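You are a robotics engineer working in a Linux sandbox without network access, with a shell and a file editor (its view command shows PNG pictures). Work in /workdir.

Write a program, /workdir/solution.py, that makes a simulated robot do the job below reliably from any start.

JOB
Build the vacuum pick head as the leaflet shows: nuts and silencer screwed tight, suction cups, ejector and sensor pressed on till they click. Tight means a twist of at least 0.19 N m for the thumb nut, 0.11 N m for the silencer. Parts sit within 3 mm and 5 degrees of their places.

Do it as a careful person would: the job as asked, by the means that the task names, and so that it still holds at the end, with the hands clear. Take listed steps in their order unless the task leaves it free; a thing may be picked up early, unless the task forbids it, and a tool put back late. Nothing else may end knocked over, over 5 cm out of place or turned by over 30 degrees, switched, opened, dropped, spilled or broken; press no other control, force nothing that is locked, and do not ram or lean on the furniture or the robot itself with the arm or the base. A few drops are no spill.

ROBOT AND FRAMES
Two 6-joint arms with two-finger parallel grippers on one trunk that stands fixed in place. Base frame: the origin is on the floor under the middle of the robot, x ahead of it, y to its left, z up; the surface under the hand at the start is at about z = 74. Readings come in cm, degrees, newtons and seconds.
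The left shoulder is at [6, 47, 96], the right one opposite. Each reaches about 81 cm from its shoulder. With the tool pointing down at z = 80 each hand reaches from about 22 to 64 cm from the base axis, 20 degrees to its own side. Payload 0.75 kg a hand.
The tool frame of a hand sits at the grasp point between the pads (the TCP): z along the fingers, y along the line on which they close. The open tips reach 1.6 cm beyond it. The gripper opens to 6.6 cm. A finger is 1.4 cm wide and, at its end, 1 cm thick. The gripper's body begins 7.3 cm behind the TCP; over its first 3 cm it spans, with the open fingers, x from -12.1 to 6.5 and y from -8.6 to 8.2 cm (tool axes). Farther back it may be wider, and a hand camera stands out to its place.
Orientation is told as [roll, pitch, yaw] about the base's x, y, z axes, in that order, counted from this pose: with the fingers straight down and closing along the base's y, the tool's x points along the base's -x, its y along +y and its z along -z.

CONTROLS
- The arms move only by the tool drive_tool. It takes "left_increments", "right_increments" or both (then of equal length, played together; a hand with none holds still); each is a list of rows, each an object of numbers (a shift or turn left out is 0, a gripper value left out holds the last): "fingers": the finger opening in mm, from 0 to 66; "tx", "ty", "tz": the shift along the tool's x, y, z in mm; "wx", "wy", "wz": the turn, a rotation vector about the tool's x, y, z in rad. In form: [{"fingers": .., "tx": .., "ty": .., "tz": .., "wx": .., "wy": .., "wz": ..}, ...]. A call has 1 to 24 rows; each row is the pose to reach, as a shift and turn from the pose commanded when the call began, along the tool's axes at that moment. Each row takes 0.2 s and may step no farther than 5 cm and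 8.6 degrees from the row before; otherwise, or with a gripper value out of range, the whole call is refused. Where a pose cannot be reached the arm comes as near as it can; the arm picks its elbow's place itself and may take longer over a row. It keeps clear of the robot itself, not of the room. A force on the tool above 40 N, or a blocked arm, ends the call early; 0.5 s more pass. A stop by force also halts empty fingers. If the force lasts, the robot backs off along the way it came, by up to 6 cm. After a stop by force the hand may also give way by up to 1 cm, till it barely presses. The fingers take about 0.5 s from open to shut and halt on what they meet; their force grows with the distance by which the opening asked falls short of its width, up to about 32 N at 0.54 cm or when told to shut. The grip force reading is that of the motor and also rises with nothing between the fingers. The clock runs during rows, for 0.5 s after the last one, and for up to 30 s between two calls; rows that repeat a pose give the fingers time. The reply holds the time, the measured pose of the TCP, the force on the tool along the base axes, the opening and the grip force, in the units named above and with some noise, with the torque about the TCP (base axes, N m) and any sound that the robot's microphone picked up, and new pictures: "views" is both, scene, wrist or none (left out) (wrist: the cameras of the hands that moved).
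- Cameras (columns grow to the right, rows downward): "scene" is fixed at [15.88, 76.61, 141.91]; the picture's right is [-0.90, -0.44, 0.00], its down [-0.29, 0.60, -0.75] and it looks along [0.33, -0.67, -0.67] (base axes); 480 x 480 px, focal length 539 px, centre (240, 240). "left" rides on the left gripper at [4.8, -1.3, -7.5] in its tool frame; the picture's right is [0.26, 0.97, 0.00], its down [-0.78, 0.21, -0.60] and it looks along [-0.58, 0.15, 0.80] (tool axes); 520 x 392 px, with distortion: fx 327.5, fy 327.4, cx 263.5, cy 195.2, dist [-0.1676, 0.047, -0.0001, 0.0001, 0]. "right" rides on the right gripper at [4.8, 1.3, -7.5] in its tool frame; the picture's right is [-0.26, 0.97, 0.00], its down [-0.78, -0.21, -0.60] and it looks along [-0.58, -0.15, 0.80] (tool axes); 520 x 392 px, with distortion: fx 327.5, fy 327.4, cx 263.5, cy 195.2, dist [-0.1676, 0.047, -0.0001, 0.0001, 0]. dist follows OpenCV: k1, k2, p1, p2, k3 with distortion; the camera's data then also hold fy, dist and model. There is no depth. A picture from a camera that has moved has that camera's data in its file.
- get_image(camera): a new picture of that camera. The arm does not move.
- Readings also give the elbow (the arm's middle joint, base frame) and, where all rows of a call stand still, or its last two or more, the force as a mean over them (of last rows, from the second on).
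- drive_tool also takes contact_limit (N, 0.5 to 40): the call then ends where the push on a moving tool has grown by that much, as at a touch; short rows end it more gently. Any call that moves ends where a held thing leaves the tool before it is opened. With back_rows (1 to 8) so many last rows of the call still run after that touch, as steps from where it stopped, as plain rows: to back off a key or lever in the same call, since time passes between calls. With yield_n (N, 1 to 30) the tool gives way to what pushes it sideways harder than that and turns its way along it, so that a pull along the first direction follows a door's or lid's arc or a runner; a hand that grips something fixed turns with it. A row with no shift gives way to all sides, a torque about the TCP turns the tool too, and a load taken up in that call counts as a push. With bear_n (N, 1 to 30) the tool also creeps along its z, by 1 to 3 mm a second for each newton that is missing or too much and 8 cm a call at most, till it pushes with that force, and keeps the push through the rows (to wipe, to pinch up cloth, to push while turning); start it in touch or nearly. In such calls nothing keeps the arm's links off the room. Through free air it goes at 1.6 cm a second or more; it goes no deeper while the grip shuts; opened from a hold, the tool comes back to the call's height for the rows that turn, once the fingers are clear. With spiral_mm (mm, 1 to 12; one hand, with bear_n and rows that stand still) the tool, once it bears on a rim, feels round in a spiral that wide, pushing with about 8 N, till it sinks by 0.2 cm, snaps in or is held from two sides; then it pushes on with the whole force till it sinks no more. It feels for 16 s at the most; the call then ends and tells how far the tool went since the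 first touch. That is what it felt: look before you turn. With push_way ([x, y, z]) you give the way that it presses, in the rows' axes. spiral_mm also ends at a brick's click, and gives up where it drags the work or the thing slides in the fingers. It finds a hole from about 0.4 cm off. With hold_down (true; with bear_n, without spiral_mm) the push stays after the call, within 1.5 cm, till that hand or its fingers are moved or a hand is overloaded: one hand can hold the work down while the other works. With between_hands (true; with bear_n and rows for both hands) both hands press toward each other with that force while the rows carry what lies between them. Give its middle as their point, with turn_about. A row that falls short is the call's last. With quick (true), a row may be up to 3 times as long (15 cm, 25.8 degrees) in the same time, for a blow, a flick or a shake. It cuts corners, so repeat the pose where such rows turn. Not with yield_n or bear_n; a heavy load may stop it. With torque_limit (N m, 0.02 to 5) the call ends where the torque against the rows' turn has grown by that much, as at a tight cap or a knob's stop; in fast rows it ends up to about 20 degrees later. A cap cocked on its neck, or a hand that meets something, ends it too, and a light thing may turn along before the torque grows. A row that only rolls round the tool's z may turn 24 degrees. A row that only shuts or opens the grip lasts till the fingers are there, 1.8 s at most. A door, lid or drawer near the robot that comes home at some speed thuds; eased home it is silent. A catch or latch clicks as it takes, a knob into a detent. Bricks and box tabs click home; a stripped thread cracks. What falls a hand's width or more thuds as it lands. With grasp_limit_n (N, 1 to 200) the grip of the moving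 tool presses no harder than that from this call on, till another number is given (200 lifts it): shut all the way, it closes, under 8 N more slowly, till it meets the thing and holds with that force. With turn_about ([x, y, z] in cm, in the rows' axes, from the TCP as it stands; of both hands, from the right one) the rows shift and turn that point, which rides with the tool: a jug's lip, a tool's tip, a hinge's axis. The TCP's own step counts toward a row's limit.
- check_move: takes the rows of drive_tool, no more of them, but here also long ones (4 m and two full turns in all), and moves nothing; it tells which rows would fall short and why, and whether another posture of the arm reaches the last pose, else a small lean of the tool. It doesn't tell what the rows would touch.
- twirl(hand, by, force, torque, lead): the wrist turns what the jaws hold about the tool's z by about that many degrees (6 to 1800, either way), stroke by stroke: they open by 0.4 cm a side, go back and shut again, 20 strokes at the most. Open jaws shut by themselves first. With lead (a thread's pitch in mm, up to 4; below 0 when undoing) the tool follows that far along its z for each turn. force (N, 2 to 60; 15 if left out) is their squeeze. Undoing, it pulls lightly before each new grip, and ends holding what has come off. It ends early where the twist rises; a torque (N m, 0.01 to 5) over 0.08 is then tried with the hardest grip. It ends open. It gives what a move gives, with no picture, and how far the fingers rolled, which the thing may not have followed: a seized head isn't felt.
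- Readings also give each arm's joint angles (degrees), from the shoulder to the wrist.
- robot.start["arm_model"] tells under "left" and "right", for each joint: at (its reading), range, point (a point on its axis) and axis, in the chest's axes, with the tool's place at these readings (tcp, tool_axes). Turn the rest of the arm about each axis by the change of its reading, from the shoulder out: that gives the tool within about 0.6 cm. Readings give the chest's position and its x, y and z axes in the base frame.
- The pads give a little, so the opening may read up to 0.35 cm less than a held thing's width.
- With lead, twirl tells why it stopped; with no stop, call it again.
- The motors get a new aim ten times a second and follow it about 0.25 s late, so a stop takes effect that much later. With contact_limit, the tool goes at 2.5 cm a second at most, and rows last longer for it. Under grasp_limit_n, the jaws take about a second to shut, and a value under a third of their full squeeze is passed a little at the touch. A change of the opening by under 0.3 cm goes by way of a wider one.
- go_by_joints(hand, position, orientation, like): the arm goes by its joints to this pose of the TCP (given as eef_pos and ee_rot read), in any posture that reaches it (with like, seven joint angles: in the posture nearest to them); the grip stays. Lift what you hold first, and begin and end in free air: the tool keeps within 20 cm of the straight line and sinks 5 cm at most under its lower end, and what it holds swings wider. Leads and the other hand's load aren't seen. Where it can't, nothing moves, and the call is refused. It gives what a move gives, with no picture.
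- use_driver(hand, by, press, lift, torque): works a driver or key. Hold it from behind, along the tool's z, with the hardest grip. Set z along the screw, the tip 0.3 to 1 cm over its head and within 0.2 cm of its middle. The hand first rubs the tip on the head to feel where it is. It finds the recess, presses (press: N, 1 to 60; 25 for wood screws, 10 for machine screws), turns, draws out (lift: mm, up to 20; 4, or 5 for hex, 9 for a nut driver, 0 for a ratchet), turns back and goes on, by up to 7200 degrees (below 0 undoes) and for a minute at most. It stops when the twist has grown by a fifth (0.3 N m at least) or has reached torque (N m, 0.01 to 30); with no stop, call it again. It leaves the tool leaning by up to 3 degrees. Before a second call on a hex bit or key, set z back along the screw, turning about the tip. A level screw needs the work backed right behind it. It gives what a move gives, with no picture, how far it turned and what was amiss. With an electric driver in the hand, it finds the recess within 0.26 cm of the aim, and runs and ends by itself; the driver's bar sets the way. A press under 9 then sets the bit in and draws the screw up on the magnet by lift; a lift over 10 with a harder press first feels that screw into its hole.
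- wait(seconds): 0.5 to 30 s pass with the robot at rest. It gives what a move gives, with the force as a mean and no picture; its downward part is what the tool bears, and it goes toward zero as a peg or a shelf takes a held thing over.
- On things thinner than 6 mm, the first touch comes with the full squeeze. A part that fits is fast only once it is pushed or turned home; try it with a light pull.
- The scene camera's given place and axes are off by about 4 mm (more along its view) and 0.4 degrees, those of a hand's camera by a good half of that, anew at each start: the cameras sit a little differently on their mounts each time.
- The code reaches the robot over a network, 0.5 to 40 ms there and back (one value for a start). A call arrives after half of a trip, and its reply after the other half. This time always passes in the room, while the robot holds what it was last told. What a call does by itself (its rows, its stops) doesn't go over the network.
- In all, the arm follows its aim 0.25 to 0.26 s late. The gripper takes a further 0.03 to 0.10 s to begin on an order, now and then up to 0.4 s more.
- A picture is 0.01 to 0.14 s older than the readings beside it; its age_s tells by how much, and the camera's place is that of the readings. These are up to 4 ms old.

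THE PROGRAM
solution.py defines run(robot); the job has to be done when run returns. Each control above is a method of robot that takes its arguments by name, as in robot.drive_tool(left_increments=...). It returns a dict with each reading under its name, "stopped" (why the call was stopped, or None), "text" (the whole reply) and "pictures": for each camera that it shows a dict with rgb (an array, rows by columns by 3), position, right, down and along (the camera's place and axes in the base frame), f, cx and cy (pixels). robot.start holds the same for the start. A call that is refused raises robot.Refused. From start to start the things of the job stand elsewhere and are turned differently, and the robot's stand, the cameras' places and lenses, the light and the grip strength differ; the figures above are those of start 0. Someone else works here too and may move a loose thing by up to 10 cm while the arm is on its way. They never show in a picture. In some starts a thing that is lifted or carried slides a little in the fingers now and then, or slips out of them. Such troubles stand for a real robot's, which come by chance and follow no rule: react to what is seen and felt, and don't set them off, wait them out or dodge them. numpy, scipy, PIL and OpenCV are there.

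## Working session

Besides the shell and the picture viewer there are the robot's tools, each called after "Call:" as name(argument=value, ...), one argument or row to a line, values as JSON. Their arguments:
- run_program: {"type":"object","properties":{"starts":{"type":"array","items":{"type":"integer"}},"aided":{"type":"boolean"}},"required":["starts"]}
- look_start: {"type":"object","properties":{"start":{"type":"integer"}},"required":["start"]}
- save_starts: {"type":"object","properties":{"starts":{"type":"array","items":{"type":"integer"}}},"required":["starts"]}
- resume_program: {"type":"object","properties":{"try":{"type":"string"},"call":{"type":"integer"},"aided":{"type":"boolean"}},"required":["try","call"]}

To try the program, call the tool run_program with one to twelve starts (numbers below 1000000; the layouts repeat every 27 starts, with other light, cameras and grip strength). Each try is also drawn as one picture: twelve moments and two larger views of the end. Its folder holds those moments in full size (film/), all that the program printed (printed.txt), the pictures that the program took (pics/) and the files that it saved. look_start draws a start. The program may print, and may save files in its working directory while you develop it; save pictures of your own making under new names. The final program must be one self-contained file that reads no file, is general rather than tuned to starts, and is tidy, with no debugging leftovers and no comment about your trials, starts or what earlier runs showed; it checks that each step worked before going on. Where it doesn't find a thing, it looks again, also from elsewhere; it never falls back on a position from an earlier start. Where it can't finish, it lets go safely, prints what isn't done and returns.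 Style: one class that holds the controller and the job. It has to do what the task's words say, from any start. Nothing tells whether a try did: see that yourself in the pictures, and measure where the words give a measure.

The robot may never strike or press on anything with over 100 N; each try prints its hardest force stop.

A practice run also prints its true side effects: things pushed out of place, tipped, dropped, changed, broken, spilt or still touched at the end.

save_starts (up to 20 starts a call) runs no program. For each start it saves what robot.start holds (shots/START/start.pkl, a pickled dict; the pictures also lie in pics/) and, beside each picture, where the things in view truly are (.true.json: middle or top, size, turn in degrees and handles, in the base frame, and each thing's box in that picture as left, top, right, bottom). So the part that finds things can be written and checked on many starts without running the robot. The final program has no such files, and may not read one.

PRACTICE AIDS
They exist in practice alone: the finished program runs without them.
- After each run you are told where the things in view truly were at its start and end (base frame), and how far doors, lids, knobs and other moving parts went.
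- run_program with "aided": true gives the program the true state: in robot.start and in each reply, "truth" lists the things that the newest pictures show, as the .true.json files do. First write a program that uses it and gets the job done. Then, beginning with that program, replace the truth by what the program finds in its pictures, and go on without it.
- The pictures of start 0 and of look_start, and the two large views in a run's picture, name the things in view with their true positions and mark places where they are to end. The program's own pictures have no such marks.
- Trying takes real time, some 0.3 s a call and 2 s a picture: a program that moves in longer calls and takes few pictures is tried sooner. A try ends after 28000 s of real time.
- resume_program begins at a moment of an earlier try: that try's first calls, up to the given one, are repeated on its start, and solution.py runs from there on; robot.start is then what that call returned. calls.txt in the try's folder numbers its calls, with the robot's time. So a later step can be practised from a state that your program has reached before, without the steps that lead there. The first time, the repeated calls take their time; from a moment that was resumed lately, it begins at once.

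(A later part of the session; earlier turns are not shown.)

```bash
cd /workdir && ls && wc -l src/* && cat build.sh
```

```text
__pycache__
an1.py
an2.py
build.sh
exp.py
geo.py
last.sh
m_body.py
m_fing.py
maps.py
meas.py
off.py
old
pics
pics.py
runs
shots
show.py
solution.py
src
start0
sv.py
t1.py
t10.py
t11.py
t12.py
t13.py
t14.py
t15.py
t16.py
t17.py
t18.py
t19.py
t2.py
t20.py
t3.py
t4.py
t5.py
t6.py
t7.py
t8.py
t9.py
tmp
track.py
   171 src/a_base.py
   181 src/b_vision.py
   431 src/c_parts.py
   292 src/c_scene.py
   472 src/d_ctrl.py
   212 src/e_plan.py
   476 src/f_job.py
    78 src/z_dev.py
  2313 total
#!/bin/bash
# build.sh dev [extra parts] | final  -> solution.py
cd /workdir; out=solution.py; : > $out; mode=$1; shift
for p in a_base b_vision c_parts c_scene d_ctrl e_plan f_job "$@"; do cat src/$p.py >> $out; done
if [ "$mode" = final ]; then sed -i '/#D$/d' $out; else cat src/z_dev.py >> $out; fi
python3 -m py_compile $out && wc -l $out
```

```bash
cd /workdir && cat src/a_base.py src/b_vision.py
```

```text
"""Builds the vacuum pick head with two soft arms, guided by their wrist cameras.

Lengths are in cm and angles in radians. Poses are 4 x 4 matrices in the base frame; small
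motions are 6-vectors (turn, shift).
"""
from dataclasses import dataclass, replace
from functools import lru_cache, partial
from itertools import product

import cv2
import numpy as np
from scipy.spatial.transform import Rotation

DEG = np.pi / 180
HANDS = ("left", "right")
SIDE = {"left": 1, "right": -1}
TABLE = 74.0
UP = np.array([0.0, 0.0, 1.0])
TOOL_DOWN = np.diag([-1.0, 1.0, -1.0, 1.0])


# ---------------------------------------------------------------------------- rigid motions

def shift(x=0.0, y=0.0, z=0.0):
    pose = np.eye(4)
    pose[:3, 3] = x, y, z
    return pose


def turn(x=0.0, y=0.0, z=0.0):
    """The pose that turns by the rotation vector (x, y, z)."""
    pose = np.eye(4)
    pose[:3, :3] = cv2.Rodrigues(np.array([x, y, z], float))[0]
    return pose


def motion(vector):
    pose = turn(*vector[:3])
    pose[:3, 3] = vector[3:]
    return pose


def vector_of(pose):
    return np.r_[Rotation.from_matrix(pose[:3, :3]).as_rotvec(), pose[:3, 3]]


def inverse(pose):
    result = np.eye(4)
    result[:3, :3] = pose[:3, :3].T
    result[:3, 3] = -pose[:3, :3].T @ pose[:3, 3]
    return result


def carry(pose, points):
    return np.asarray(points, float) @ pose[:3, :3].T + pose[:3, 3]


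def carry_all(poses, points):
    """The points as each of many poses carries them."""
    return points @ np.swapaxes(poses[..., :3, :3], -1, -2) + poses[..., None, :3, 3]


def adjoint(pose):
    """Maps a small motion in the axes of the pose to the same motion in its parent's axes."""
    result = np.zeros((6, 6))
    result[:3, :3] = result[3:, 3:] = pose[:3, :3]
    result[3:, :3] = np.cross(pose[:3, 3], pose[:3, :3].T).T
    return result


def norm(vectors):
    return np.linalg.norm(vectors, axis=-1)


def unit(vectors):
    vectors = np.asarray(vectors, float)
    return vectors / np.maximum(norm(vectors), 1e-12)[..., None]


def wrap(angle):  #D
    return (angle + np.pi) % (2 * np.pi) - np.pi  #D
  #D
  #D
def excess(values, limit):
    return np.maximum(values - limit, 0)


def bearing(vector):
    return np.arctan2(vector[1], vector[0])


def angle_between(a, b):
    return np.arccos(np.clip(np.dot(unit(a), unit(b)), -1, 1))


def swing(a, b):
    """The least turn that takes the direction a to the direction b."""
    return turn(*unit(np.cross(a, b)) * angle_between(a, b))


def flat_pose(x, y, yaw, z=TABLE):
    return shift(x, y, z) @ turn(z=yaw)


def flat_poses(places):
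    """Poses on the table for an array whose last axis holds x, y and yaw."""
    x, y, yaw = np.moveaxis(places, -1, 0)
    poses = np.tile(shift(z=TABLE), (*x.shape, 1, 1))
    poses[..., 0, 0] = poses[..., 1, 1] = np.cos(yaw)
    poses[..., 1, 0], poses[..., 0, 1] = np.sin(yaw), -np.sin(yaw)
    poses[..., 0, 3], poses[..., 1, 3] = x, y
    return poses


def firmness(turns, shifts):
    """The information matrix of a pose known to these standard deviations."""
    return np.diag(1 / np.r_[np.broadcast_to(turns, 3), np.broadcast_to(shifts, 3)] ** 2)


def leaning_tool(x, y, z, yaw=0.0, lean=0.0):
    """A tool pose whose fingers point down, and ahead by the lean."""
    return flat_pose(x, y, yaw, z) @ turn(y=-lean) @ TOOL_DOWN


# ---------------------------------------------------------------------------- arm kinematics

UPPER_ARM, FOREARM, HAND_LENGTH, ELBOW_BEND = 30.59, 30.0, 19.98, 11.31 * DEG
UPRIGHT_REACH = 58.5
FLANGE = turn(y=-np.pi / 2) @ TOOL_DOWN
JOINT_LOW = np.array([-130, -60, 28, -125, 14, -165]) * DEG
JOINT_HIGH = np.array([130, 68.5, 150, 125, 122, 165]) * DEG
JOINT_STIFFNESS = np.array([210, 460, 400, 60, 100, 24]) / DEG
SMALLEST_TRIM = np.array([0.025, 0.08, 0.08, 0.08, 0.08, 0.2]) * DEG


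def arm_chain(shoulder, joints):
    """The tool's pose, and each joint's small motion per radian as a column, in base axes."""
    base = shift(*shoulder) @ turn(z=joints[0])
    elbow = base @ turn(y=joints[1] + ELBOW_BEND) @ shift(z=UPPER_ARM)
    wrist = elbow @ turn(y=joints[2] - ELBOW_BEND - np.pi / 2) @ shift(FOREARM) @ turn(joints[3])
    hand = wrist @ turn(y=joints[4]) @ turn(joints[5])
    links = ((base, 2), (base, 1), (elbow, 1), (wrist, 0), (wrist, 1), (hand, 0))
    axes = np.array([link[:3, column] for link, column in links])
    points = np.array([link[:3, 3] for link, _ in links])
    return hand @ shift(HAND_LENGTH) @ FLANGE, np.c_[axes, np.cross(points, axes)].T


def arm_joints(shoulder, tools):
    """The joints, elbow up and wrist bent down, for one or many tool poses; NaN out of reach."""
    x, y, z = np.moveaxis(tools[..., :3, 3] - HAND_LENGTH * tools[..., :3, 2] - shoulder, -1, 0)
    azimuth, radius = np.arctan2(y, x), np.hypot(x, y)
    span = np.hypot(radius, z)
    cosine = (UPPER_ARM ** 2 + span ** 2 - FOREARM ** 2) / (2 * UPPER_ARM * span)
    upper = np.arctan2(z, radius) + np.arccos(np.where(cosine < 1, cosine, np.nan))
    lower = np.arctan2(z - UPPER_ARM * np.sin(upper), radius - UPPER_ARM * np.cos(upper))
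    ahead = np.stack([np.cos(azimuth) * np.cos(lower), np.sin(azimuth) * np.cos(lower),
                      np.sin(lower)], -1)
    across = np.stack([-np.sin(azimuth), np.cos(azimuth), 0 * azimuth], -1)
    hand = np.stack([ahead, across, np.cross(ahead, across)], -2) @ tools[..., :3, :3]
    hand = hand @ FLANGE[:3, :3].T
    return np.stack([azimuth, np.pi / 2 - upper - ELBOW_BEND, upper + ELBOW_BEND - lower,
                     np.arctan2(hand[..., 1, 0], -hand[..., 2, 0]),
                     np.arccos(np.clip(hand[..., 0, 0], -1, 1)),
                     np.arctan2(hand[..., 0, 1], hand[..., 0, 2])], -1)


def joint_lead(joints, rising):
    """How far a joint's command must lead it, against friction and sag, to keep it moving."""
    radius = UPPER_ARM * np.sin(joints[1] + ELBOW_BEND) + FOREARM * np.sin(joints[1] + joints[2])
    return DEG * np.where(rising, [0.12, -0.1, 0.35, 0.12, 0.15, 0.15],
                          [-0.12, -0.1 - 0.048 * radius, -0.35, -0.12, -0.15, -0.15])

# ---------------------------------------------------------------------------- pictures

BRIGHTER = np.array([0.58, 0.58, 0.58])
BLUER = np.array([-0.8, 0.0, 0.6])
ANY_STEP = np.zeros(3)


@dataclass
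class Shot:
    """A picture with the table's grey scaled to 1, and the state of the arm that took it."""
    rgb: np.ndarray
    lens: tuple
    camera: np.ndarray
    hidden: np.ndarray
    hand: str = None
    joints: np.ndarray = None
    reading: np.ndarray = None
    gap: float = 0.0


@dataclass
class Fit:
    """A model's pose, what the edges tell of it, and what share and number of them match."""
    pose: np.ndarray
    information: np.ndarray
    share: float = 0.0
    count: int = 0


def project(lens, points):
    """Pixels of points given in the camera's axes; far off the picture for those out of view."""
    fx, fy, cx, cy, k1, k2 = lens
    plane = points[..., :2] / np.maximum(points[..., 2:], 0.2)
    square = np.minimum((plane ** 2).sum(-1, keepdims=True), 2.0)
    return plane * (1 + k1 * square + k2 * square ** 2) * (fx, fy) + (cx, cy)


def sight_lines(lens, pixels):
    fx, fy, cx, cy, k1, k2 = lens
    plane = bent = (np.asarray(pixels, float) - (cx, cy)) / (fx, fy)
    for _ in range(10):
        square = (plane ** 2).sum(-1, keepdims=True)
        plane = bent / (1 + k1 * square + k2 * square ** 2)
    return np.concatenate([plane, np.ones_like(plane[..., :1])], -1)


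def pixels_of(shot, points):
    return project(shot.lens, carry(inverse(shot.camera), points))


def on_level(shot, pixels, z):
    """Where the lines of sight through these pixels meet the level z."""
    lines = sight_lines(shot.lens, pixels) @ shot.camera[:3, :3].T
    eye = shot.camera[:3, 3]
    return eye + lines * (z - eye[2]) / np.minimum(lines[..., 2:], -1e-3)


def sample(image, pixels, outside=0.0):
    """The image's values at an (n, m, 2) array of pixels."""
    return cv2.remap(image, pixels.astype(np.float32), None, cv2.INTER_LINEAR,
                     borderMode=cv2.BORDER_CONSTANT, borderValue=(outside,) * 3)


def paint_hull(mask, pixels, value=1):
    corners = np.clip(pixels * 8, -2e4, 2e4).astype(np.int32)
    cv2.fillConvexPoly(mask, cv2.convexHull(corners), value, shift=3)


def grown(mask, pixels):
    return cv2.dilate(mask, np.ones((2 * pixels + 1,) * 2, np.uint8))


def top_view(shot, low, high, z, step):
    """The picture redrawn as a map of the level z, indexed [x, y], and where it is known."""
    x, y = np.meshgrid(np.arange(low[0], high[0], step), np.arange(low[1], high[1], step),
                       indexing="ij")
    pixels = pixels_of(shot, np.stack([x, y, np.full_like(x, z)], -1))
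    return sample(shot.rgb, pixels), sample(shot.hidden, pixels, 1) == 0


def trace_edges(shot, seen, tangents, steps, reach):
    """Looks for the picture's edge across each model edge, within reach pixels.

    Going to the left of its tangent, as seen by the camera, an edge must show the given step in
    colour. Returns the pixels found, the normals, which were in view and which were found.
    """
    pixels = project(shot.lens, seen)
    along = unit(project(shot.lens, seen + 0.01 * tangents) - pixels)
    normals = np.c_[along[:, 1], -along[:, 0]]
    pitch = max(0.5, reach / 12)
    offsets = np.arange(-round(reach / pitch) - 3, round(reach / pitch) + 4) * pitch
    track = pixels[:, None] + offsets[:, None] * normals[:, None]
    colours = sum(sample(shot.rgb, track + side * along[:, None]) for side in (-1, 0, 1)) / 3
    covered = sample(shot.hidden, track, 1) > 0
    change = colours[:, 4:] - colours[:, :-4]
    strength = norm(change)
    wrong = np.einsum("nsc,nc->ns", change, steps) < 0.15 * strength * norm(steps)[:, None]
    middle = strength[:, 1:-1]
    peak = (middle >= strength[:, :-2]) & (middle > strength[:, 2:]) & (middle > 0.035)
    peak &= ~(wrong[:, 1:-1] | covered[:, 1:-5] | covered[:, 5:-1])
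    merit = peak * np.sqrt(middle) * np.exp(-0.7 * (offsets[3:-3] / reach) ** 2)
    best, rows = merit.argmax(1), np.arange(len(seen))
    before, at, after = (strength[rows, best + i] for i in range(3))
    fine = 0.5 * (before - after) / np.minimum(before - 2 * at + after, -1e-9)
    found = pixels + (offsets[best + 3] + pitch * fine)[:, None] * normals
    centre = len(offsets) // 2
    in_view = ~covered[:, centre - 2:centre + 3].any(1) & (seen[:, 2] > 1)
    return found, normals, in_view, in_view & peak[rows, best]


def match_edges(shot, edges_of, pose, reach):
    """The model points that have a picture edge near them, those edges, and how many are in view."""
    local = inverse(shot.camera) @ pose
    points, tangents, steps = edges_of(shot, pose)
    if not len(points):
        return points, points[:, :2], points[:, :2], 0
    found, normals, in_view, good = trace_edges(
        shot, carry(local, points), tangents @ local[:3, :3].T, steps, reach)
    return points[good], found[good], normals[good], in_view.sum()


def fit_model(shots, edges_of, guess, prior, reaches, anchor=None):
    """Moves a model till its edges lie on those of the pictures.

    edges_of(shot, pose) gives the points, tangents and colour steps of the edges that a shot
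    would show; prior is the information that ties the pose to the anchor, or else to the guess.
    """
    anchor = guess if anchor is None else anchor
    fit = Fit(guess, np.zeros((6, 6)))
    for reach in reaches:
        matches = [match_edges(shot, edges_of, fit.pose, reach) for shot in shots]
        scale = max(0.4, reach / 4)
        for _ in range(3):
            fit.information, counts = np.zeros((6, 6)), []
            pull = -prior @ vector_of(inverse(anchor) @ fit.pose)
            for shot, (points, found, normals, _) in zip(shots, matches):
                local = inverse(shot.camera) @ fit.pose
                seen = carry(local, points)
                pixels = project(shot.lens, seen)
                misses = ((found - pixels) * normals).sum(1)
                nudged = project(shot.lens, seen + 1e-3 * local[:3, :3].T[:, None])
                slopes = ((nudged - pixels) * normals).sum(2).T / 1e-3
                slopes = np.c_[np.cross(points, slopes), slopes]
                weights = 1 / (scale ** 2 + misses ** 2)
                fit.information += slopes.T @ (slopes * weights[:, None])
                pull += slopes.T @ (weights * misses)
                allowed = 0.45 + 0.2 * reach + 0.025 * shot.lens[0] / norm(seen)
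                counts.append(int((np.abs(misses) < allowed).sum()))
            fit.pose = fit.pose @ motion(np.linalg.solve(fit.information + prior, pull))
        fit.count = sum(counts)
        fit.share = np.mean([count / max(match[3], 20) for count, match in zip(counts, matches)])
    return fit


def line_edge(start, end, step, spacing=0.5):
    start, end = np.asarray(start, float), np.asarray(end, float)
    count = max(2, int(norm(end - start) / spacing))
    points = start + (end - start) * (np.arange(count)[:, None] + 1) / (count + 1)
    return points, np.tile(unit(end - start), (count, 1)), np.tile(step, (count, 1))


def circle_edge(centre, radius, step, count=20):
    """A level circle; step is the change of colour into it, seen from above."""
    angles = np.arange(count) * 2 * np.pi / count
    spokes = np.c_[np.cos(angles), np.sin(angles), np.zeros(count)]
    return np.add(centre, radius * spokes), np.cross(UP, spokes), np.tile(step, (count, 1))


def rectangle_edges(low, high, z, step, spacing=0.5):
    corners = [(low[0], low[1], z), (high[0], low[1], z), (high[0], high[1], z),
               (low[0], high[1], z)]
    return [line_edge(corners[i - 1], corners[i], step, spacing) for i in range(4)]


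def joined(edges):
    return tuple(np.concatenate(column) for column in zip(*edges))


def chosen(edges, which):
    return tuple(column[which] for column in edges)
```

```bash
cd /workdir && cat src/c_parts.py
```

```text
# ---------------------------------------------------------------------------- shapes

@dataclass(frozen=True, eq=False)
class Solid:
    """A box, or a cylinder about its z."""
    pose: np.ndarray
    half: np.ndarray
    is_round: bool = False


@dataclass(frozen=True, eq=False)
class Kind:
    """A sort of thing. Its frame lies at the middle of its underside, z up as it is mounted.

    solids are the room it takes. Its outline is that of a profile of (radius, z) corners turned
    about z, or of boxes, and shows the tint above the height plug. Marks are dark spots on its
    top and underside. A grip is (x, y, z, turn about z, width); symmetry is the number of turns
    about z that leave it the same.
    """
    name: str
    solids: tuple
    profile: tuple = ()
    boxes: tuple = ()
    tint: tuple = (0.0, 0.0, 0.0)
    plug: float = 0.0
    top_marks: tuple = ()
    under_marks: tuple = ()
    grips: tuple = ()
    symmetry: int = 24
    most_lean: float = 150.0
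    lying: tuple = (90,)


@dataclass(eq=False)
class Thing:
    kind: Kind
    pose: np.ndarray
    merit: float = 1.0


@dataclass(frozen=True, eq=False)
class Seat:
    """A part's place on the body, how far above it the part enters, and how it is made fast."""
    kind: Kind
    pose: np.ndarray
    travel: float
    clicks: bool = False
    twist: float = 0.0
    turns: float = 0.0


def block(low, high):
    return Solid(shift(*np.add(low, high) / 2), np.subtract(high, low) / 2)


def post(x, y, radius, top):
    return Solid(shift(x, y, top / 2), np.array([radius, radius, top / 2]), True)


def turned(name, profile, grip, width, **more):
    radius, height = np.max(profile, 0)
    return Kind(name, (post(0, 0, radius, height),), profile, grips=((0, 0, grip, 0, width),),
                **more)


def hole(x, y, z, radius, count=20):
    return circle_edge((x, y, z), radius, -BRIGHTER, count)


def rim(z, radius):
    return circle_edge((0, 0, z), radius, ANY_STEP)


PLATE = ((-14.5, -5.65, 0.0), (14.5, 5.65, 0.6))
BAR = ((-14.0, -4.6, 0.6), (14.0, -1.0, 2.6))
BLOCK = ((-7.5, 1.6, 0.6), (7.5, 5.0, 2.45))
BAR_Y, BLOCK_Y, WASHER_TOP, STUD_TOP = -2.8, 3.3, 2.93, 4.8
PORT_XS, STUD_XS = (-7.5, -2.5, 2.5, 7.5), (-12.4, 12.4)
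EJECTOR_X, SENSOR_X = -5.5, 5.5
HOUSING = ((-1.35, -1.05, 0.97), (1.35, 1.05, 3.26))
STRIP_BOX = ((-13.7, -1.4, 0.0), (13.7, 1.4, 0.8))
STEM_TRAY = ((-9.8, -5.5, 0.0), (9.8, 5.5, 0.6))
FITTING_TRAY = ((-8.5, -5.5, 0.0), (8.5, 5.5, 0.6))
REST_BOXES = (((-4.4, -2.0, 0.0), (4.4, 2.0, 0.3)), ((-5.6, -2.8, 0.0), (-4.4, 2.8, 1.2)),
              ((4.4, -2.8, 0.0), (5.6, 2.8, 1.2)))

BODY = Kind("body", (block(*PLATE), block(*BAR), block(*BLOCK),
                     *(post(x, BAR_Y, 0.35, STUD_TOP) for x in STUD_XS)),
            grips=tuple((x, BAR_Y, 1.8, face, 3.6) for x in (-10, -5, 0, 5, 10) for face in (0, 180)),
            symmetry=1, most_lean=45)
BODY_BUT_BAR = replace(BODY, solids=BODY.solids[:1] + BODY.solids[2:])
STEM = turned("stem", ((0.55, 0), (0.55, 1.2), (0.95, 1.2), (0.95, 1.45), (0.6, 1.45), (0.6, 4.4),
                       (0.32, 4.7), (0.3, 5.1), (0.15, 5.2)), 3.2, 1.2, tint=(0.55, 0.25, -0.8),
              lying=(97,), most_lean=105)
CUP = turned("cup", ((0.78, 0), (0.78, 0.65), (1.12, 0.97), (0.88, 1.24), (1.18, 1.85),
                     (1.18, 1.9)), 1.4, 2.3, tint=(-0.65, 0.75, -0.1),
             under_marks=(hole(0, 0, 0, 0.3), rim(0, 0.75)), lying=(88, 70))
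NUT = turned("nut", ((0.6, 0), (0.6, 0.4), (1.27, 0.4), (1.27, 1.5)), 0.95, 2.5,
             top_marks=(hole(0, 0, 1.5, 0.32, 30),), under_marks=(hole(0, 0, 0, 0.32, 30), rim(0, 0.6)),
             lying=(90, 40))
SILENCER = turned("silencer", ((0.45, 0), (0.45, 0.7), (1.25, 0.7), (1.25, 4.25), (1.05, 4.5)),
                  3.0, 2.5, top_marks=(rim(4.5, 1.05),), under_marks=(rim(0, 0.45),))
EJECTOR = turned("ejector", ((0.55, 0), (0.55, 1.35), (0.95, 1.35), (0.94, 3.0), (0.8, 3.2)),
                 2.4, 1.9, tint=(0.8, -0.25, -0.55), plug=1.35, under_marks=(hole(0, 0, 0, 0.55),))
SENSOR = Kind("sensor", (block((-1.4, -1.1, 0), (1.4, 1.1, 3.3)),),
              boxes=(HOUSING, ((-0.58, -0.39, 0), (0.58, 0.39, 0.97))), tint=(0.5, 0.3, -0.8),
              plug=0.97, top_marks=tuple(rectangle_edges((-1.05, -0.78), (1.05, 0.78), 3.3,
                                                         -BRIGHTER, 0.15)),
              grips=((0, 0, 2.3, 0, 2.2), (0, 0, 2.3, 90, 2.8)), symmetry=2)
STRIP = Kind("strip", (block(*STRIP_BOX),), boxes=(STRIP_BOX,),
             top_marks=tuple(hole(x, 0, 0.8, 0.7 if x in PORT_XS else 0.37, 16)
                             for x in PORT_XS + STUD_XS),
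             grips=tuple((x, 0, 0.5, 0, 2.8) for x in (0, -2, 2, -4.5, 4.5)), symmetry=2,
             most_lean=45, lying=())
STEM_STAND = Kind("stem stand", (block(*STEM_TRAY), *(post(x, 3, 1.05, 1.9) for x in PORT_XS),
                                 *(post(x, -3, 0.3, 1.4) for x in PORT_XS)),
                  boxes=(STEM_TRAY,), tint=-BRIGHTER,
                  top_marks=tuple(hole(x, 3, 1.9, 0.62) for x in PORT_XS))
FITTING_STAND = Kind("fitting stand", (block(*FITTING_TRAY), post(-5.7, 3, 1.05, 2.1),
                                       post(0, 3, 0.95, 1.6), block((4.4, 1.9, 0), (7, 4.1, 1.7)),
                                       *(post(x, -3, 0.3, 1.4) for x in (-2.9, 2.9))),
                     boxes=(FITTING_TRAY,), tint=-BRIGHTER,
                     top_marks=(hole(-5.7, 3, 2.1, 0.65), hole(0, 3, 1.5, 0.5),
                                hole(5.7, 3, 1.6, 0.6)))
STRIP_REST = Kind("strip rest", tuple(block(*box) for box in REST_BOXES), boxes=REST_BOXES,
                  tint=-BRIGHTER)
STANDS = (STEM_STAND, FITTING_STAND, STRIP_REST)
BOARD = turn(-28 * DEG) @ shift(0, 4, 15)
LEAFLET = Kind("leaflet", (Solid(BOARD, np.array([21.3, 4.0, 15.3])),))
UNSEEN = Kind("unseen", (block((-50, -70, 0), (30, 70, 9)), Solid(BOARD, np.array([70, 4.0, 15.3]))))

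SEATS = (*(Seat(STEM, shift(x, BAR_Y, 1.4), 1.2) for x in PORT_XS),
         Seat(STRIP, shift(0, BAR_Y, WASHER_TOP), 3.67),
         *(Seat(NUT, shift(x, BAR_Y, 3.73), 1.07, twist=0.19, turns=6) for x in STUD_XS),
         Seat(SILENCER, shift(0, BLOCK_Y, 1.75), 0.7, twist=0.11, turns=3),
         Seat(EJECTOR, shift(EJECTOR_X, BLOCK_Y, 1.1), 1.35, clicks=True),
         Seat(SENSOR, shift(SENSOR_X, BLOCK_Y, 1.55), 0.9, clicks=True),
         *(Seat(CUP, shift(x, BAR_Y, 6.05), 0.55, clicks=True) for x in PORT_XS))


def corners_of(solid):
    count = 12 if solid.is_round else 4
    angles = (np.arange(count) + 0.5) * 2 * np.pi / count
    ring = np.c_[np.cos(angles), np.sin(angles)] / np.cos(np.pi / count)
    return carry(solid.pose, np.array([(x, y, z) for x, y in ring for z in (-1, 1)]) * solid.half)


def merit_of(thing):
    return thing.merit


def middle_of(thing):
    return (thing.pose @ thing.kind.solids[0].pose)[:3, 3]


def points_of(thing):
    """Points along the edges of a thing's main solid."""
    corners = carry(thing.pose, corners_of(thing.kind.solids[0]))
    return np.linspace(corners, np.roll(corners, 2, 0), 96 // len(corners) - 3, False).reshape(-1, 3)


def distance_to(solid, local):
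    """How far points, given in a solid's own axes, lie outside it."""
    if solid.is_round:
        beyond = np.c_[norm(local[:, :2]), np.abs(local[:, 2])] - solid.half[1:]
    else:
        beyond = np.abs(local) - solid.half
    return norm(np.maximum(beyond, 0)) + np.minimum(beyond.max(-1), 0)


def room_at(things, points, most=8.0):
    """How far each point is from the nearest of the things, as far as most."""
    flat = np.reshape(points, (-1, 3))
    room = np.full(len(flat), most)
    low, high = flat.min(0, initial=1e3), flat.max(0, initial=-1e3)
    for thing in things:
        for solid in thing.kind.solids:
            pose = thing.pose @ solid.pose
            middle, extent = pose[:3, 3], np.abs(pose[:3, :3]) @ solid.half + most
            if (middle + extent > low).all() and (middle - extent < high).all():
                near = np.flatnonzero(flat[:, 2] < middle[2] + extent[2])
                near = near[(np.abs(flat[near, :2] - middle[:2]) < extent[:2]).all(1)]
                apart = distance_to(solid, carry(inverse(pose), flat[near]))
                room[near] = np.minimum(room[near], apart)
    return room.reshape(np.shape(points)[:-1])


def silhouettes(shot, things):
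    mask = np.zeros_like(shot.hidden)
    for thing in things:
        for solid in thing.kind.solids:
            corners = carry(inverse(shot.camera) @ thing.pose, corners_of(solid))
            if not solid.is_round:
                corners = np.linspace(corners[:, None], corners[None], 7).reshape(-1, 3)
            ahead = corners[corners[:, 2] > 0.5 * norm(corners[:, :2])]
            if len(ahead) > 2:
                paint_hull(mask, project(shot.lens, ahead))
    return mask


def masked(shot, things, margin=1):
    """The shot with these things hidden too."""
    return replace(shot, hidden=shot.hidden | grown(silhouettes(shot, things), margin))


# ---------------------------------------------------------------------------- edges of shapes

def eye_of(shot, pose):
    return (inverse(pose) @ shot.camera)[:3, 3]


def behind_box(eye, points, box):
    """Which points the box hides from the eye."""
    rays = eye - points + 1e-9
    a, b = (np.add(box[0], 0.04) - points) / rays, (np.add(box[1], -0.04) - points) / rays
    leave = np.maximum(a, b).min(1)
    return (np.minimum(a, b).max(1) < leave) & (leave > 0)


@lru_cache
def rings_of(kind):
    return joined([circle_edge((0, 0, z), radius, kind.tint, int(12 + 30 * radius))
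                   for radius, z in kind.profile])


def turned_outline(kind, eye):
    """The outline of a part that is round about its z, as seen from the eye."""
    radii, heights = np.array(kind.profile).T
    edges = [rings_of(kind)]
    for (r0, z0), (r1, z1) in zip(kind.profile, kind.profile[1:]):
        apart = r0 + (r1 - r0) * (eye[2] - z0) / max(z1 - z0, 1e-9)
        if z1 > z0 + 0.2 and abs(apart) < norm(eye[:2]):
            for side in (1, -1):
                spoke = turn(z=bearing(eye) + side * np.arccos(apart / norm(eye[:2])))[:3, 0]
                edges.append(line_edge(r0 * spoke + z0 * UP, r1 * spoke + z1 * UP, kind.tint, 0.15))
    points, tangents, steps = joined(edges)
    sight = unit(eye - points) + 1e-9
    left = unit(np.cross(sight, tangents))
    inward = np.where((left * points)[:, :2].sum(1) < 0, 1, -1)[:, None]
    beside = points - 0.025 * inward * left
    nearest = -(beside * sight)[:, :2].sum(1) / norm(sight[:, :2]) ** 2
    along = np.c_[(heights - beside[:, 2:]) / sight[:, 2:], nearest]
    rays = beside[:, None] + along[..., None] * sight[:, None]
    widths = np.c_[np.tile(radii, (len(rays), 1)), np.interp(rays[:, -1, 2], heights, radii, 0, 0)]
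    return chosen((points, tangents * inward, steps), (norm(rays[..., :2]) > widths).all(1))


def box_outline(box, eye, step):
    """The edges of a box that lie between a face turned to the eye and one turned away."""
    box, edges = np.array(box), []
    spacing = np.clip(np.ptp(box, axis=0).max() / 20, 0.15, 0.5)
    facing = np.array([eye < box[0], eye > box[1]])
    for axis in range(3):
        a, b = (axis + 1) % 3, (axis + 2) % 3
        for i, j in ((0, 0), (0, 1), (1, 0), (1, 1)):
            if facing[i, a] != facing[j, b]:
                ends = box.copy()
                ends[:, a], ends[:, b] = box[i, a], box[j, b]
                inward = np.cross(eye - ends[0], ends[1] - ends[0]) @ (box.mean(0) - ends[0])
                edges.append(line_edge(*ends[::1 if inward > 0 else -1], step, spacing))
    return edges


def edges_of_kind(kind, shot, pose):
    """All that the shot would show of the edges of a thing in this pose."""
    eye = eye_of(shot, pose)
    edges = [turned_outline(kind, eye)] if kind.profile else [hole(0, 0, 0, 0, 0)]
    for box in kind.boxes:
        edges += box_outline(box, eye, kind.tint)
    points, tangents, steps = joined(edges)
    edges = [(points, tangents, steps * (points[:, 2:] >= kind.plug))]
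    for marks, side in ((kind.top_marks, 1), (kind.under_marks, -1)):
        edges += [(points, side * tangents, steps) for points, tangents, steps in marks
                  if side * unit(eye - points[0])[2] > 0.3]
    edges = joined(edges)
    for box in kind.boxes:
        edges = chosen(edges, ~behind_box(eye, edges[0], box))
    return edges


@lru_cache
def body_edge_sets():
    """The edges along the top and the foot of bar and block, and those of the holes."""
    tops = (rectangle_edges(*BAR, BAR[1][2], BLUER)
            + rectangle_edges(*BLOCK, BLOCK[1][2], -BRIGHTER))
    feet = (rectangle_edges(*BAR, BAR[0][2], BLUER)
            + rectangle_edges(*BLOCK, BLOCK[0][2], -BRIGHTER))
    holes = [hole(x, BAR_Y, BAR[1][2], 0.63) for x in PORT_XS]
    holes += [circle_edge((x, BAR_Y, WASHER_TOP), 0.8, ANY_STEP) for x in STUD_XS]
    holes += [hole(EJECTOR_X, BLOCK_Y, BLOCK[1][2], 0.65), hole(0, BLOCK_Y, BLOCK[1][2], 0.515)]
    return joined(tops), joined(feet), joined(holes)


def body_edges(shot, pose, details=True):
    """The body's outline in a shot; with details also its inner edges and holes."""
    eye = eye_of(shot, pose)
    tops, feet, holes = body_edge_sets()
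    facing = (np.cross(tops[1], UP) * (eye - tops[0])).sum(1) > 0
    sets = [chosen(tops, ~facing), chosen(feet, facing)]
    if details:
        sets += [holes, chosen((tops[0], tops[1], 0 * tops[2]), facing)]
    edges = joined(sets)
    return chosen(edges, ~behind_box(eye, edges[0], BAR) & ~behind_box(eye, edges[0], BLOCK))


def about(pose, point, information):
    """Information given in base axes about a point, in the axes of a pose."""
    to_point = adjoint(shift(*-np.asarray(point)) @ pose)
    return to_point.T @ information @ to_point


def fit_thing(shots, kind, guess, prior, reaches, anchor=None):
    edges_of = body_edges if kind is BODY else partial(edges_of_kind, kind)
    return fit_model(shots, edges_of, guess, prior, reaches, anchor)


# ---------------------------------------------------------------------------- the gripper

FINGER_OUTLINE = (((1.539, 1.779, -2.0), (0.812, 0.213, 1.627)),
                  ((0.526, -0.007, 1.627), (-0.158, -0.013, 1.62)),
                  ((-0.158, -0.013, 1.62), (-2.206, 0.559, -4.0)))
FINGER_BLADE = np.array([(0.82, 0, 1.63), (0.82, 0.21, 1.63), (-0.16, 0, 1.63),
                         (-0.16, 0.2, 1.63), (1.95, 2.65, -4.0), (2.2, 0.2, -4.3),
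                         (-3.2, 0.8, -6.7), (-3.2, 2.6, -6.7), (1.0, 2.6, -6.7)])
FINGER_KNUCKLE = np.array([(1.65 + 1.15 * np.cos(a), y, -4.9 + 1.15 * np.sin(a))
                           for a in np.arange(12) * np.pi / 6 for y in (0.45, 2.7)]
                          + [(x, y, -7.0) for x in (0.0, 2.2) for y in (0.6, 2.7)])
# Rows of z, lowest x, highest x and thickness.
FINGER_SECTIONS = np.array([(-7.3, -3.2, 2.4, 2.7), (-5.8, -2.9, 2.8, 2.7), (-4.5, -2.4, 2.8, 2.7),
                            (-3.2, -1.9, 1.9, 2.3), (-2.0, -1.5, 1.6, 1.8), (-1.0, -1.1, 1.35, 1.4),
                            (-0.2, -0.8, 1.2, 1.1), (0.5, -0.55, 1.05, 0.85),
                            (1.1, -0.35, 0.95, 0.65), (1.62, -0.2, 0.85, 0.5)])
# Rows of x, y, z and radius: rail, camera, counterweight and wrist.
PALM_BALLS = np.array([(x, y, -8.7, 1.5) for x in (-1.0, 1.0) for y in np.linspace(-7.2, 7.2, 9)]
                      + [(5.3, y, -8.3, 1.4) for y in (-1.3, 0.0, 1.3)]
                      + [(x, y, -11.7, 2.3) for x in (-10.0, -7.0, -4.0) for y in (-0.8, 0.8)]
                      + [(-1.0, 0.0, z, 4.3) for z in (-13.0, -17.0, -21.0)])


def on_finger(points, gap, side):
    return np.add(points, (0, gap / 2, 0)) * (1, side, 1)


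def finger_edges(shot, _):
    return joined([line_edge(*on_finger(ends, shot.gap, side)[::side], -BRIGHTER, 0.2)
                   for side in (1, -1) for ends in FINGER_OUTLINE])


def finger_mask(lens, shape, mount, gap, margin):
    mask = np.zeros(shape, np.uint8)
    for side in (1, -1):
        for piece in (FINGER_BLADE, FINGER_KNUCKLE):
            corners = carry(inverse(mount), on_finger(piece, gap, side))
            between = np.linspace(corners[:, None], corners[None], 5).reshape(-1, 3)
            paint_hull(mask, project(lens, between))
    return grown(mask, margin)


def edges_past_fingers(kind, shot, pose):
    """The edges of a part between the fingers that these do not hide, all in the tool's axes."""
    edges = edges_of_kind(kind, shot, pose)
    points = carry(pose, edges[0])
    x, y, z = np.linspace(points, shot.camera[:3, 3], 40)[1:30].T
    low, high, thick = (np.interp(z, FINGER_SECTIONS[:, 0], column)
                        for column in FINGER_SECTIONS.T[1:])
    depth = np.abs(y) - shot.gap / 2
    inside = (z < 1.7) & (x > low) & (x < high + 0.05) & (depth > -0.03) & (depth < thick)
    return chosen(edges, ~inside.any(1))


def finger_points(narrow, wide):
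    """Points round the room that the fingers take between these two openings."""
    return np.array([(x, side * y, z) for z, low, high, thick in FINGER_SECTIONS
                     for x in np.linspace(low, high, 2 + int((high - low) / 1.1))
                     for y in (narrow / 2, (narrow + wide) / 4 + thick / 2, wide / 2 + thick)
                     for side in (1, -1)])


def gripper_room(tools, narrow, wide, things, most, load=()):
    """For each tool pose, how far the gripper and its load's points stay off things and table."""
    fingers = np.vstack([finger_points(narrow, wide), np.reshape(load, (-1, 3))])
    fingers, balls = carry_all(tools, fingers), carry_all(tools, PALM_BALLS[:, :3])
    fingers = np.minimum(room_at(things, fingers, most), fingers[..., 2] - TABLE + 0.2)
    balls = np.minimum(room_at(things, balls, most + 5), balls[..., 2] - TABLE)
    return np.minimum(fingers.min(-1), (balls - PALM_BALLS[:, 3] - 0.5).min(-1))


# ---------------------------------------------------------------------------- grasps

OPENING = 1.3


def spins_of(kind):
    return np.array([turn(z=2 * np.pi * i / kind.symmetry) for i in range(kind.symmetry)])


@lru_cache
def grasps_of(kind):
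    """Tool poses in a part's frame, indexed [grasp, spin], with each grasp's width and cost.

    A grasp leans the tool about the line on which the fingers close, and has the part more or
    less deep between them. Spins that leave the part the same leave the grasp the same.
    """
    tools, widths, costs = [], [], []
    for x, y, z, face, width in kind.grips:
        for lean in np.arange(-kind.most_lean, kind.most_lean + 1, 7.5):
            for pinch in (0.5, 0.9, 1.25):
                tool = leaning_tool(x, y, z, face * DEG, lean * DEG) @ shift(z=-pinch)
                tools.append(spins_of(kind) @ tool)
                widths.append(width)
                costs.append(0.6 * pinch + 0.003 * abs(lean) + 0.02 * x ** 2)
    return np.array(tools), np.array(widths), np.array(costs)


def seated(kind, held):
    """A part's pose in the tool's axes, once the flat pads have centred and aligned it."""
    faces = [turn(z=face * DEG + half)[:3, 1] for *_, face, _ in kind.grips for half in (0, np.pi)]
    across = held[1, :3] * (1, 1, 0) if kind.profile else max(faces, key=held[1, :3].dot)
    grip = np.array(kind.grips[0][:3])
    place = carry(held, grip) * (1, 0, 1)
    pose = held @ swing(across, held[1, :3])
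    return shift(*place - carry(pose, grip)) @ pose


def level(part):
    """The pose that a part is grasped by: its own, or for a strip askew that of one lying flat."""
    if part.kind is STRIP and abs(part.pose[2, 1]) > 0.15:
        return flat_pose(*middle_of(part)[:2], bearing(part.pose[:3, 0]))
    return part.pose
```

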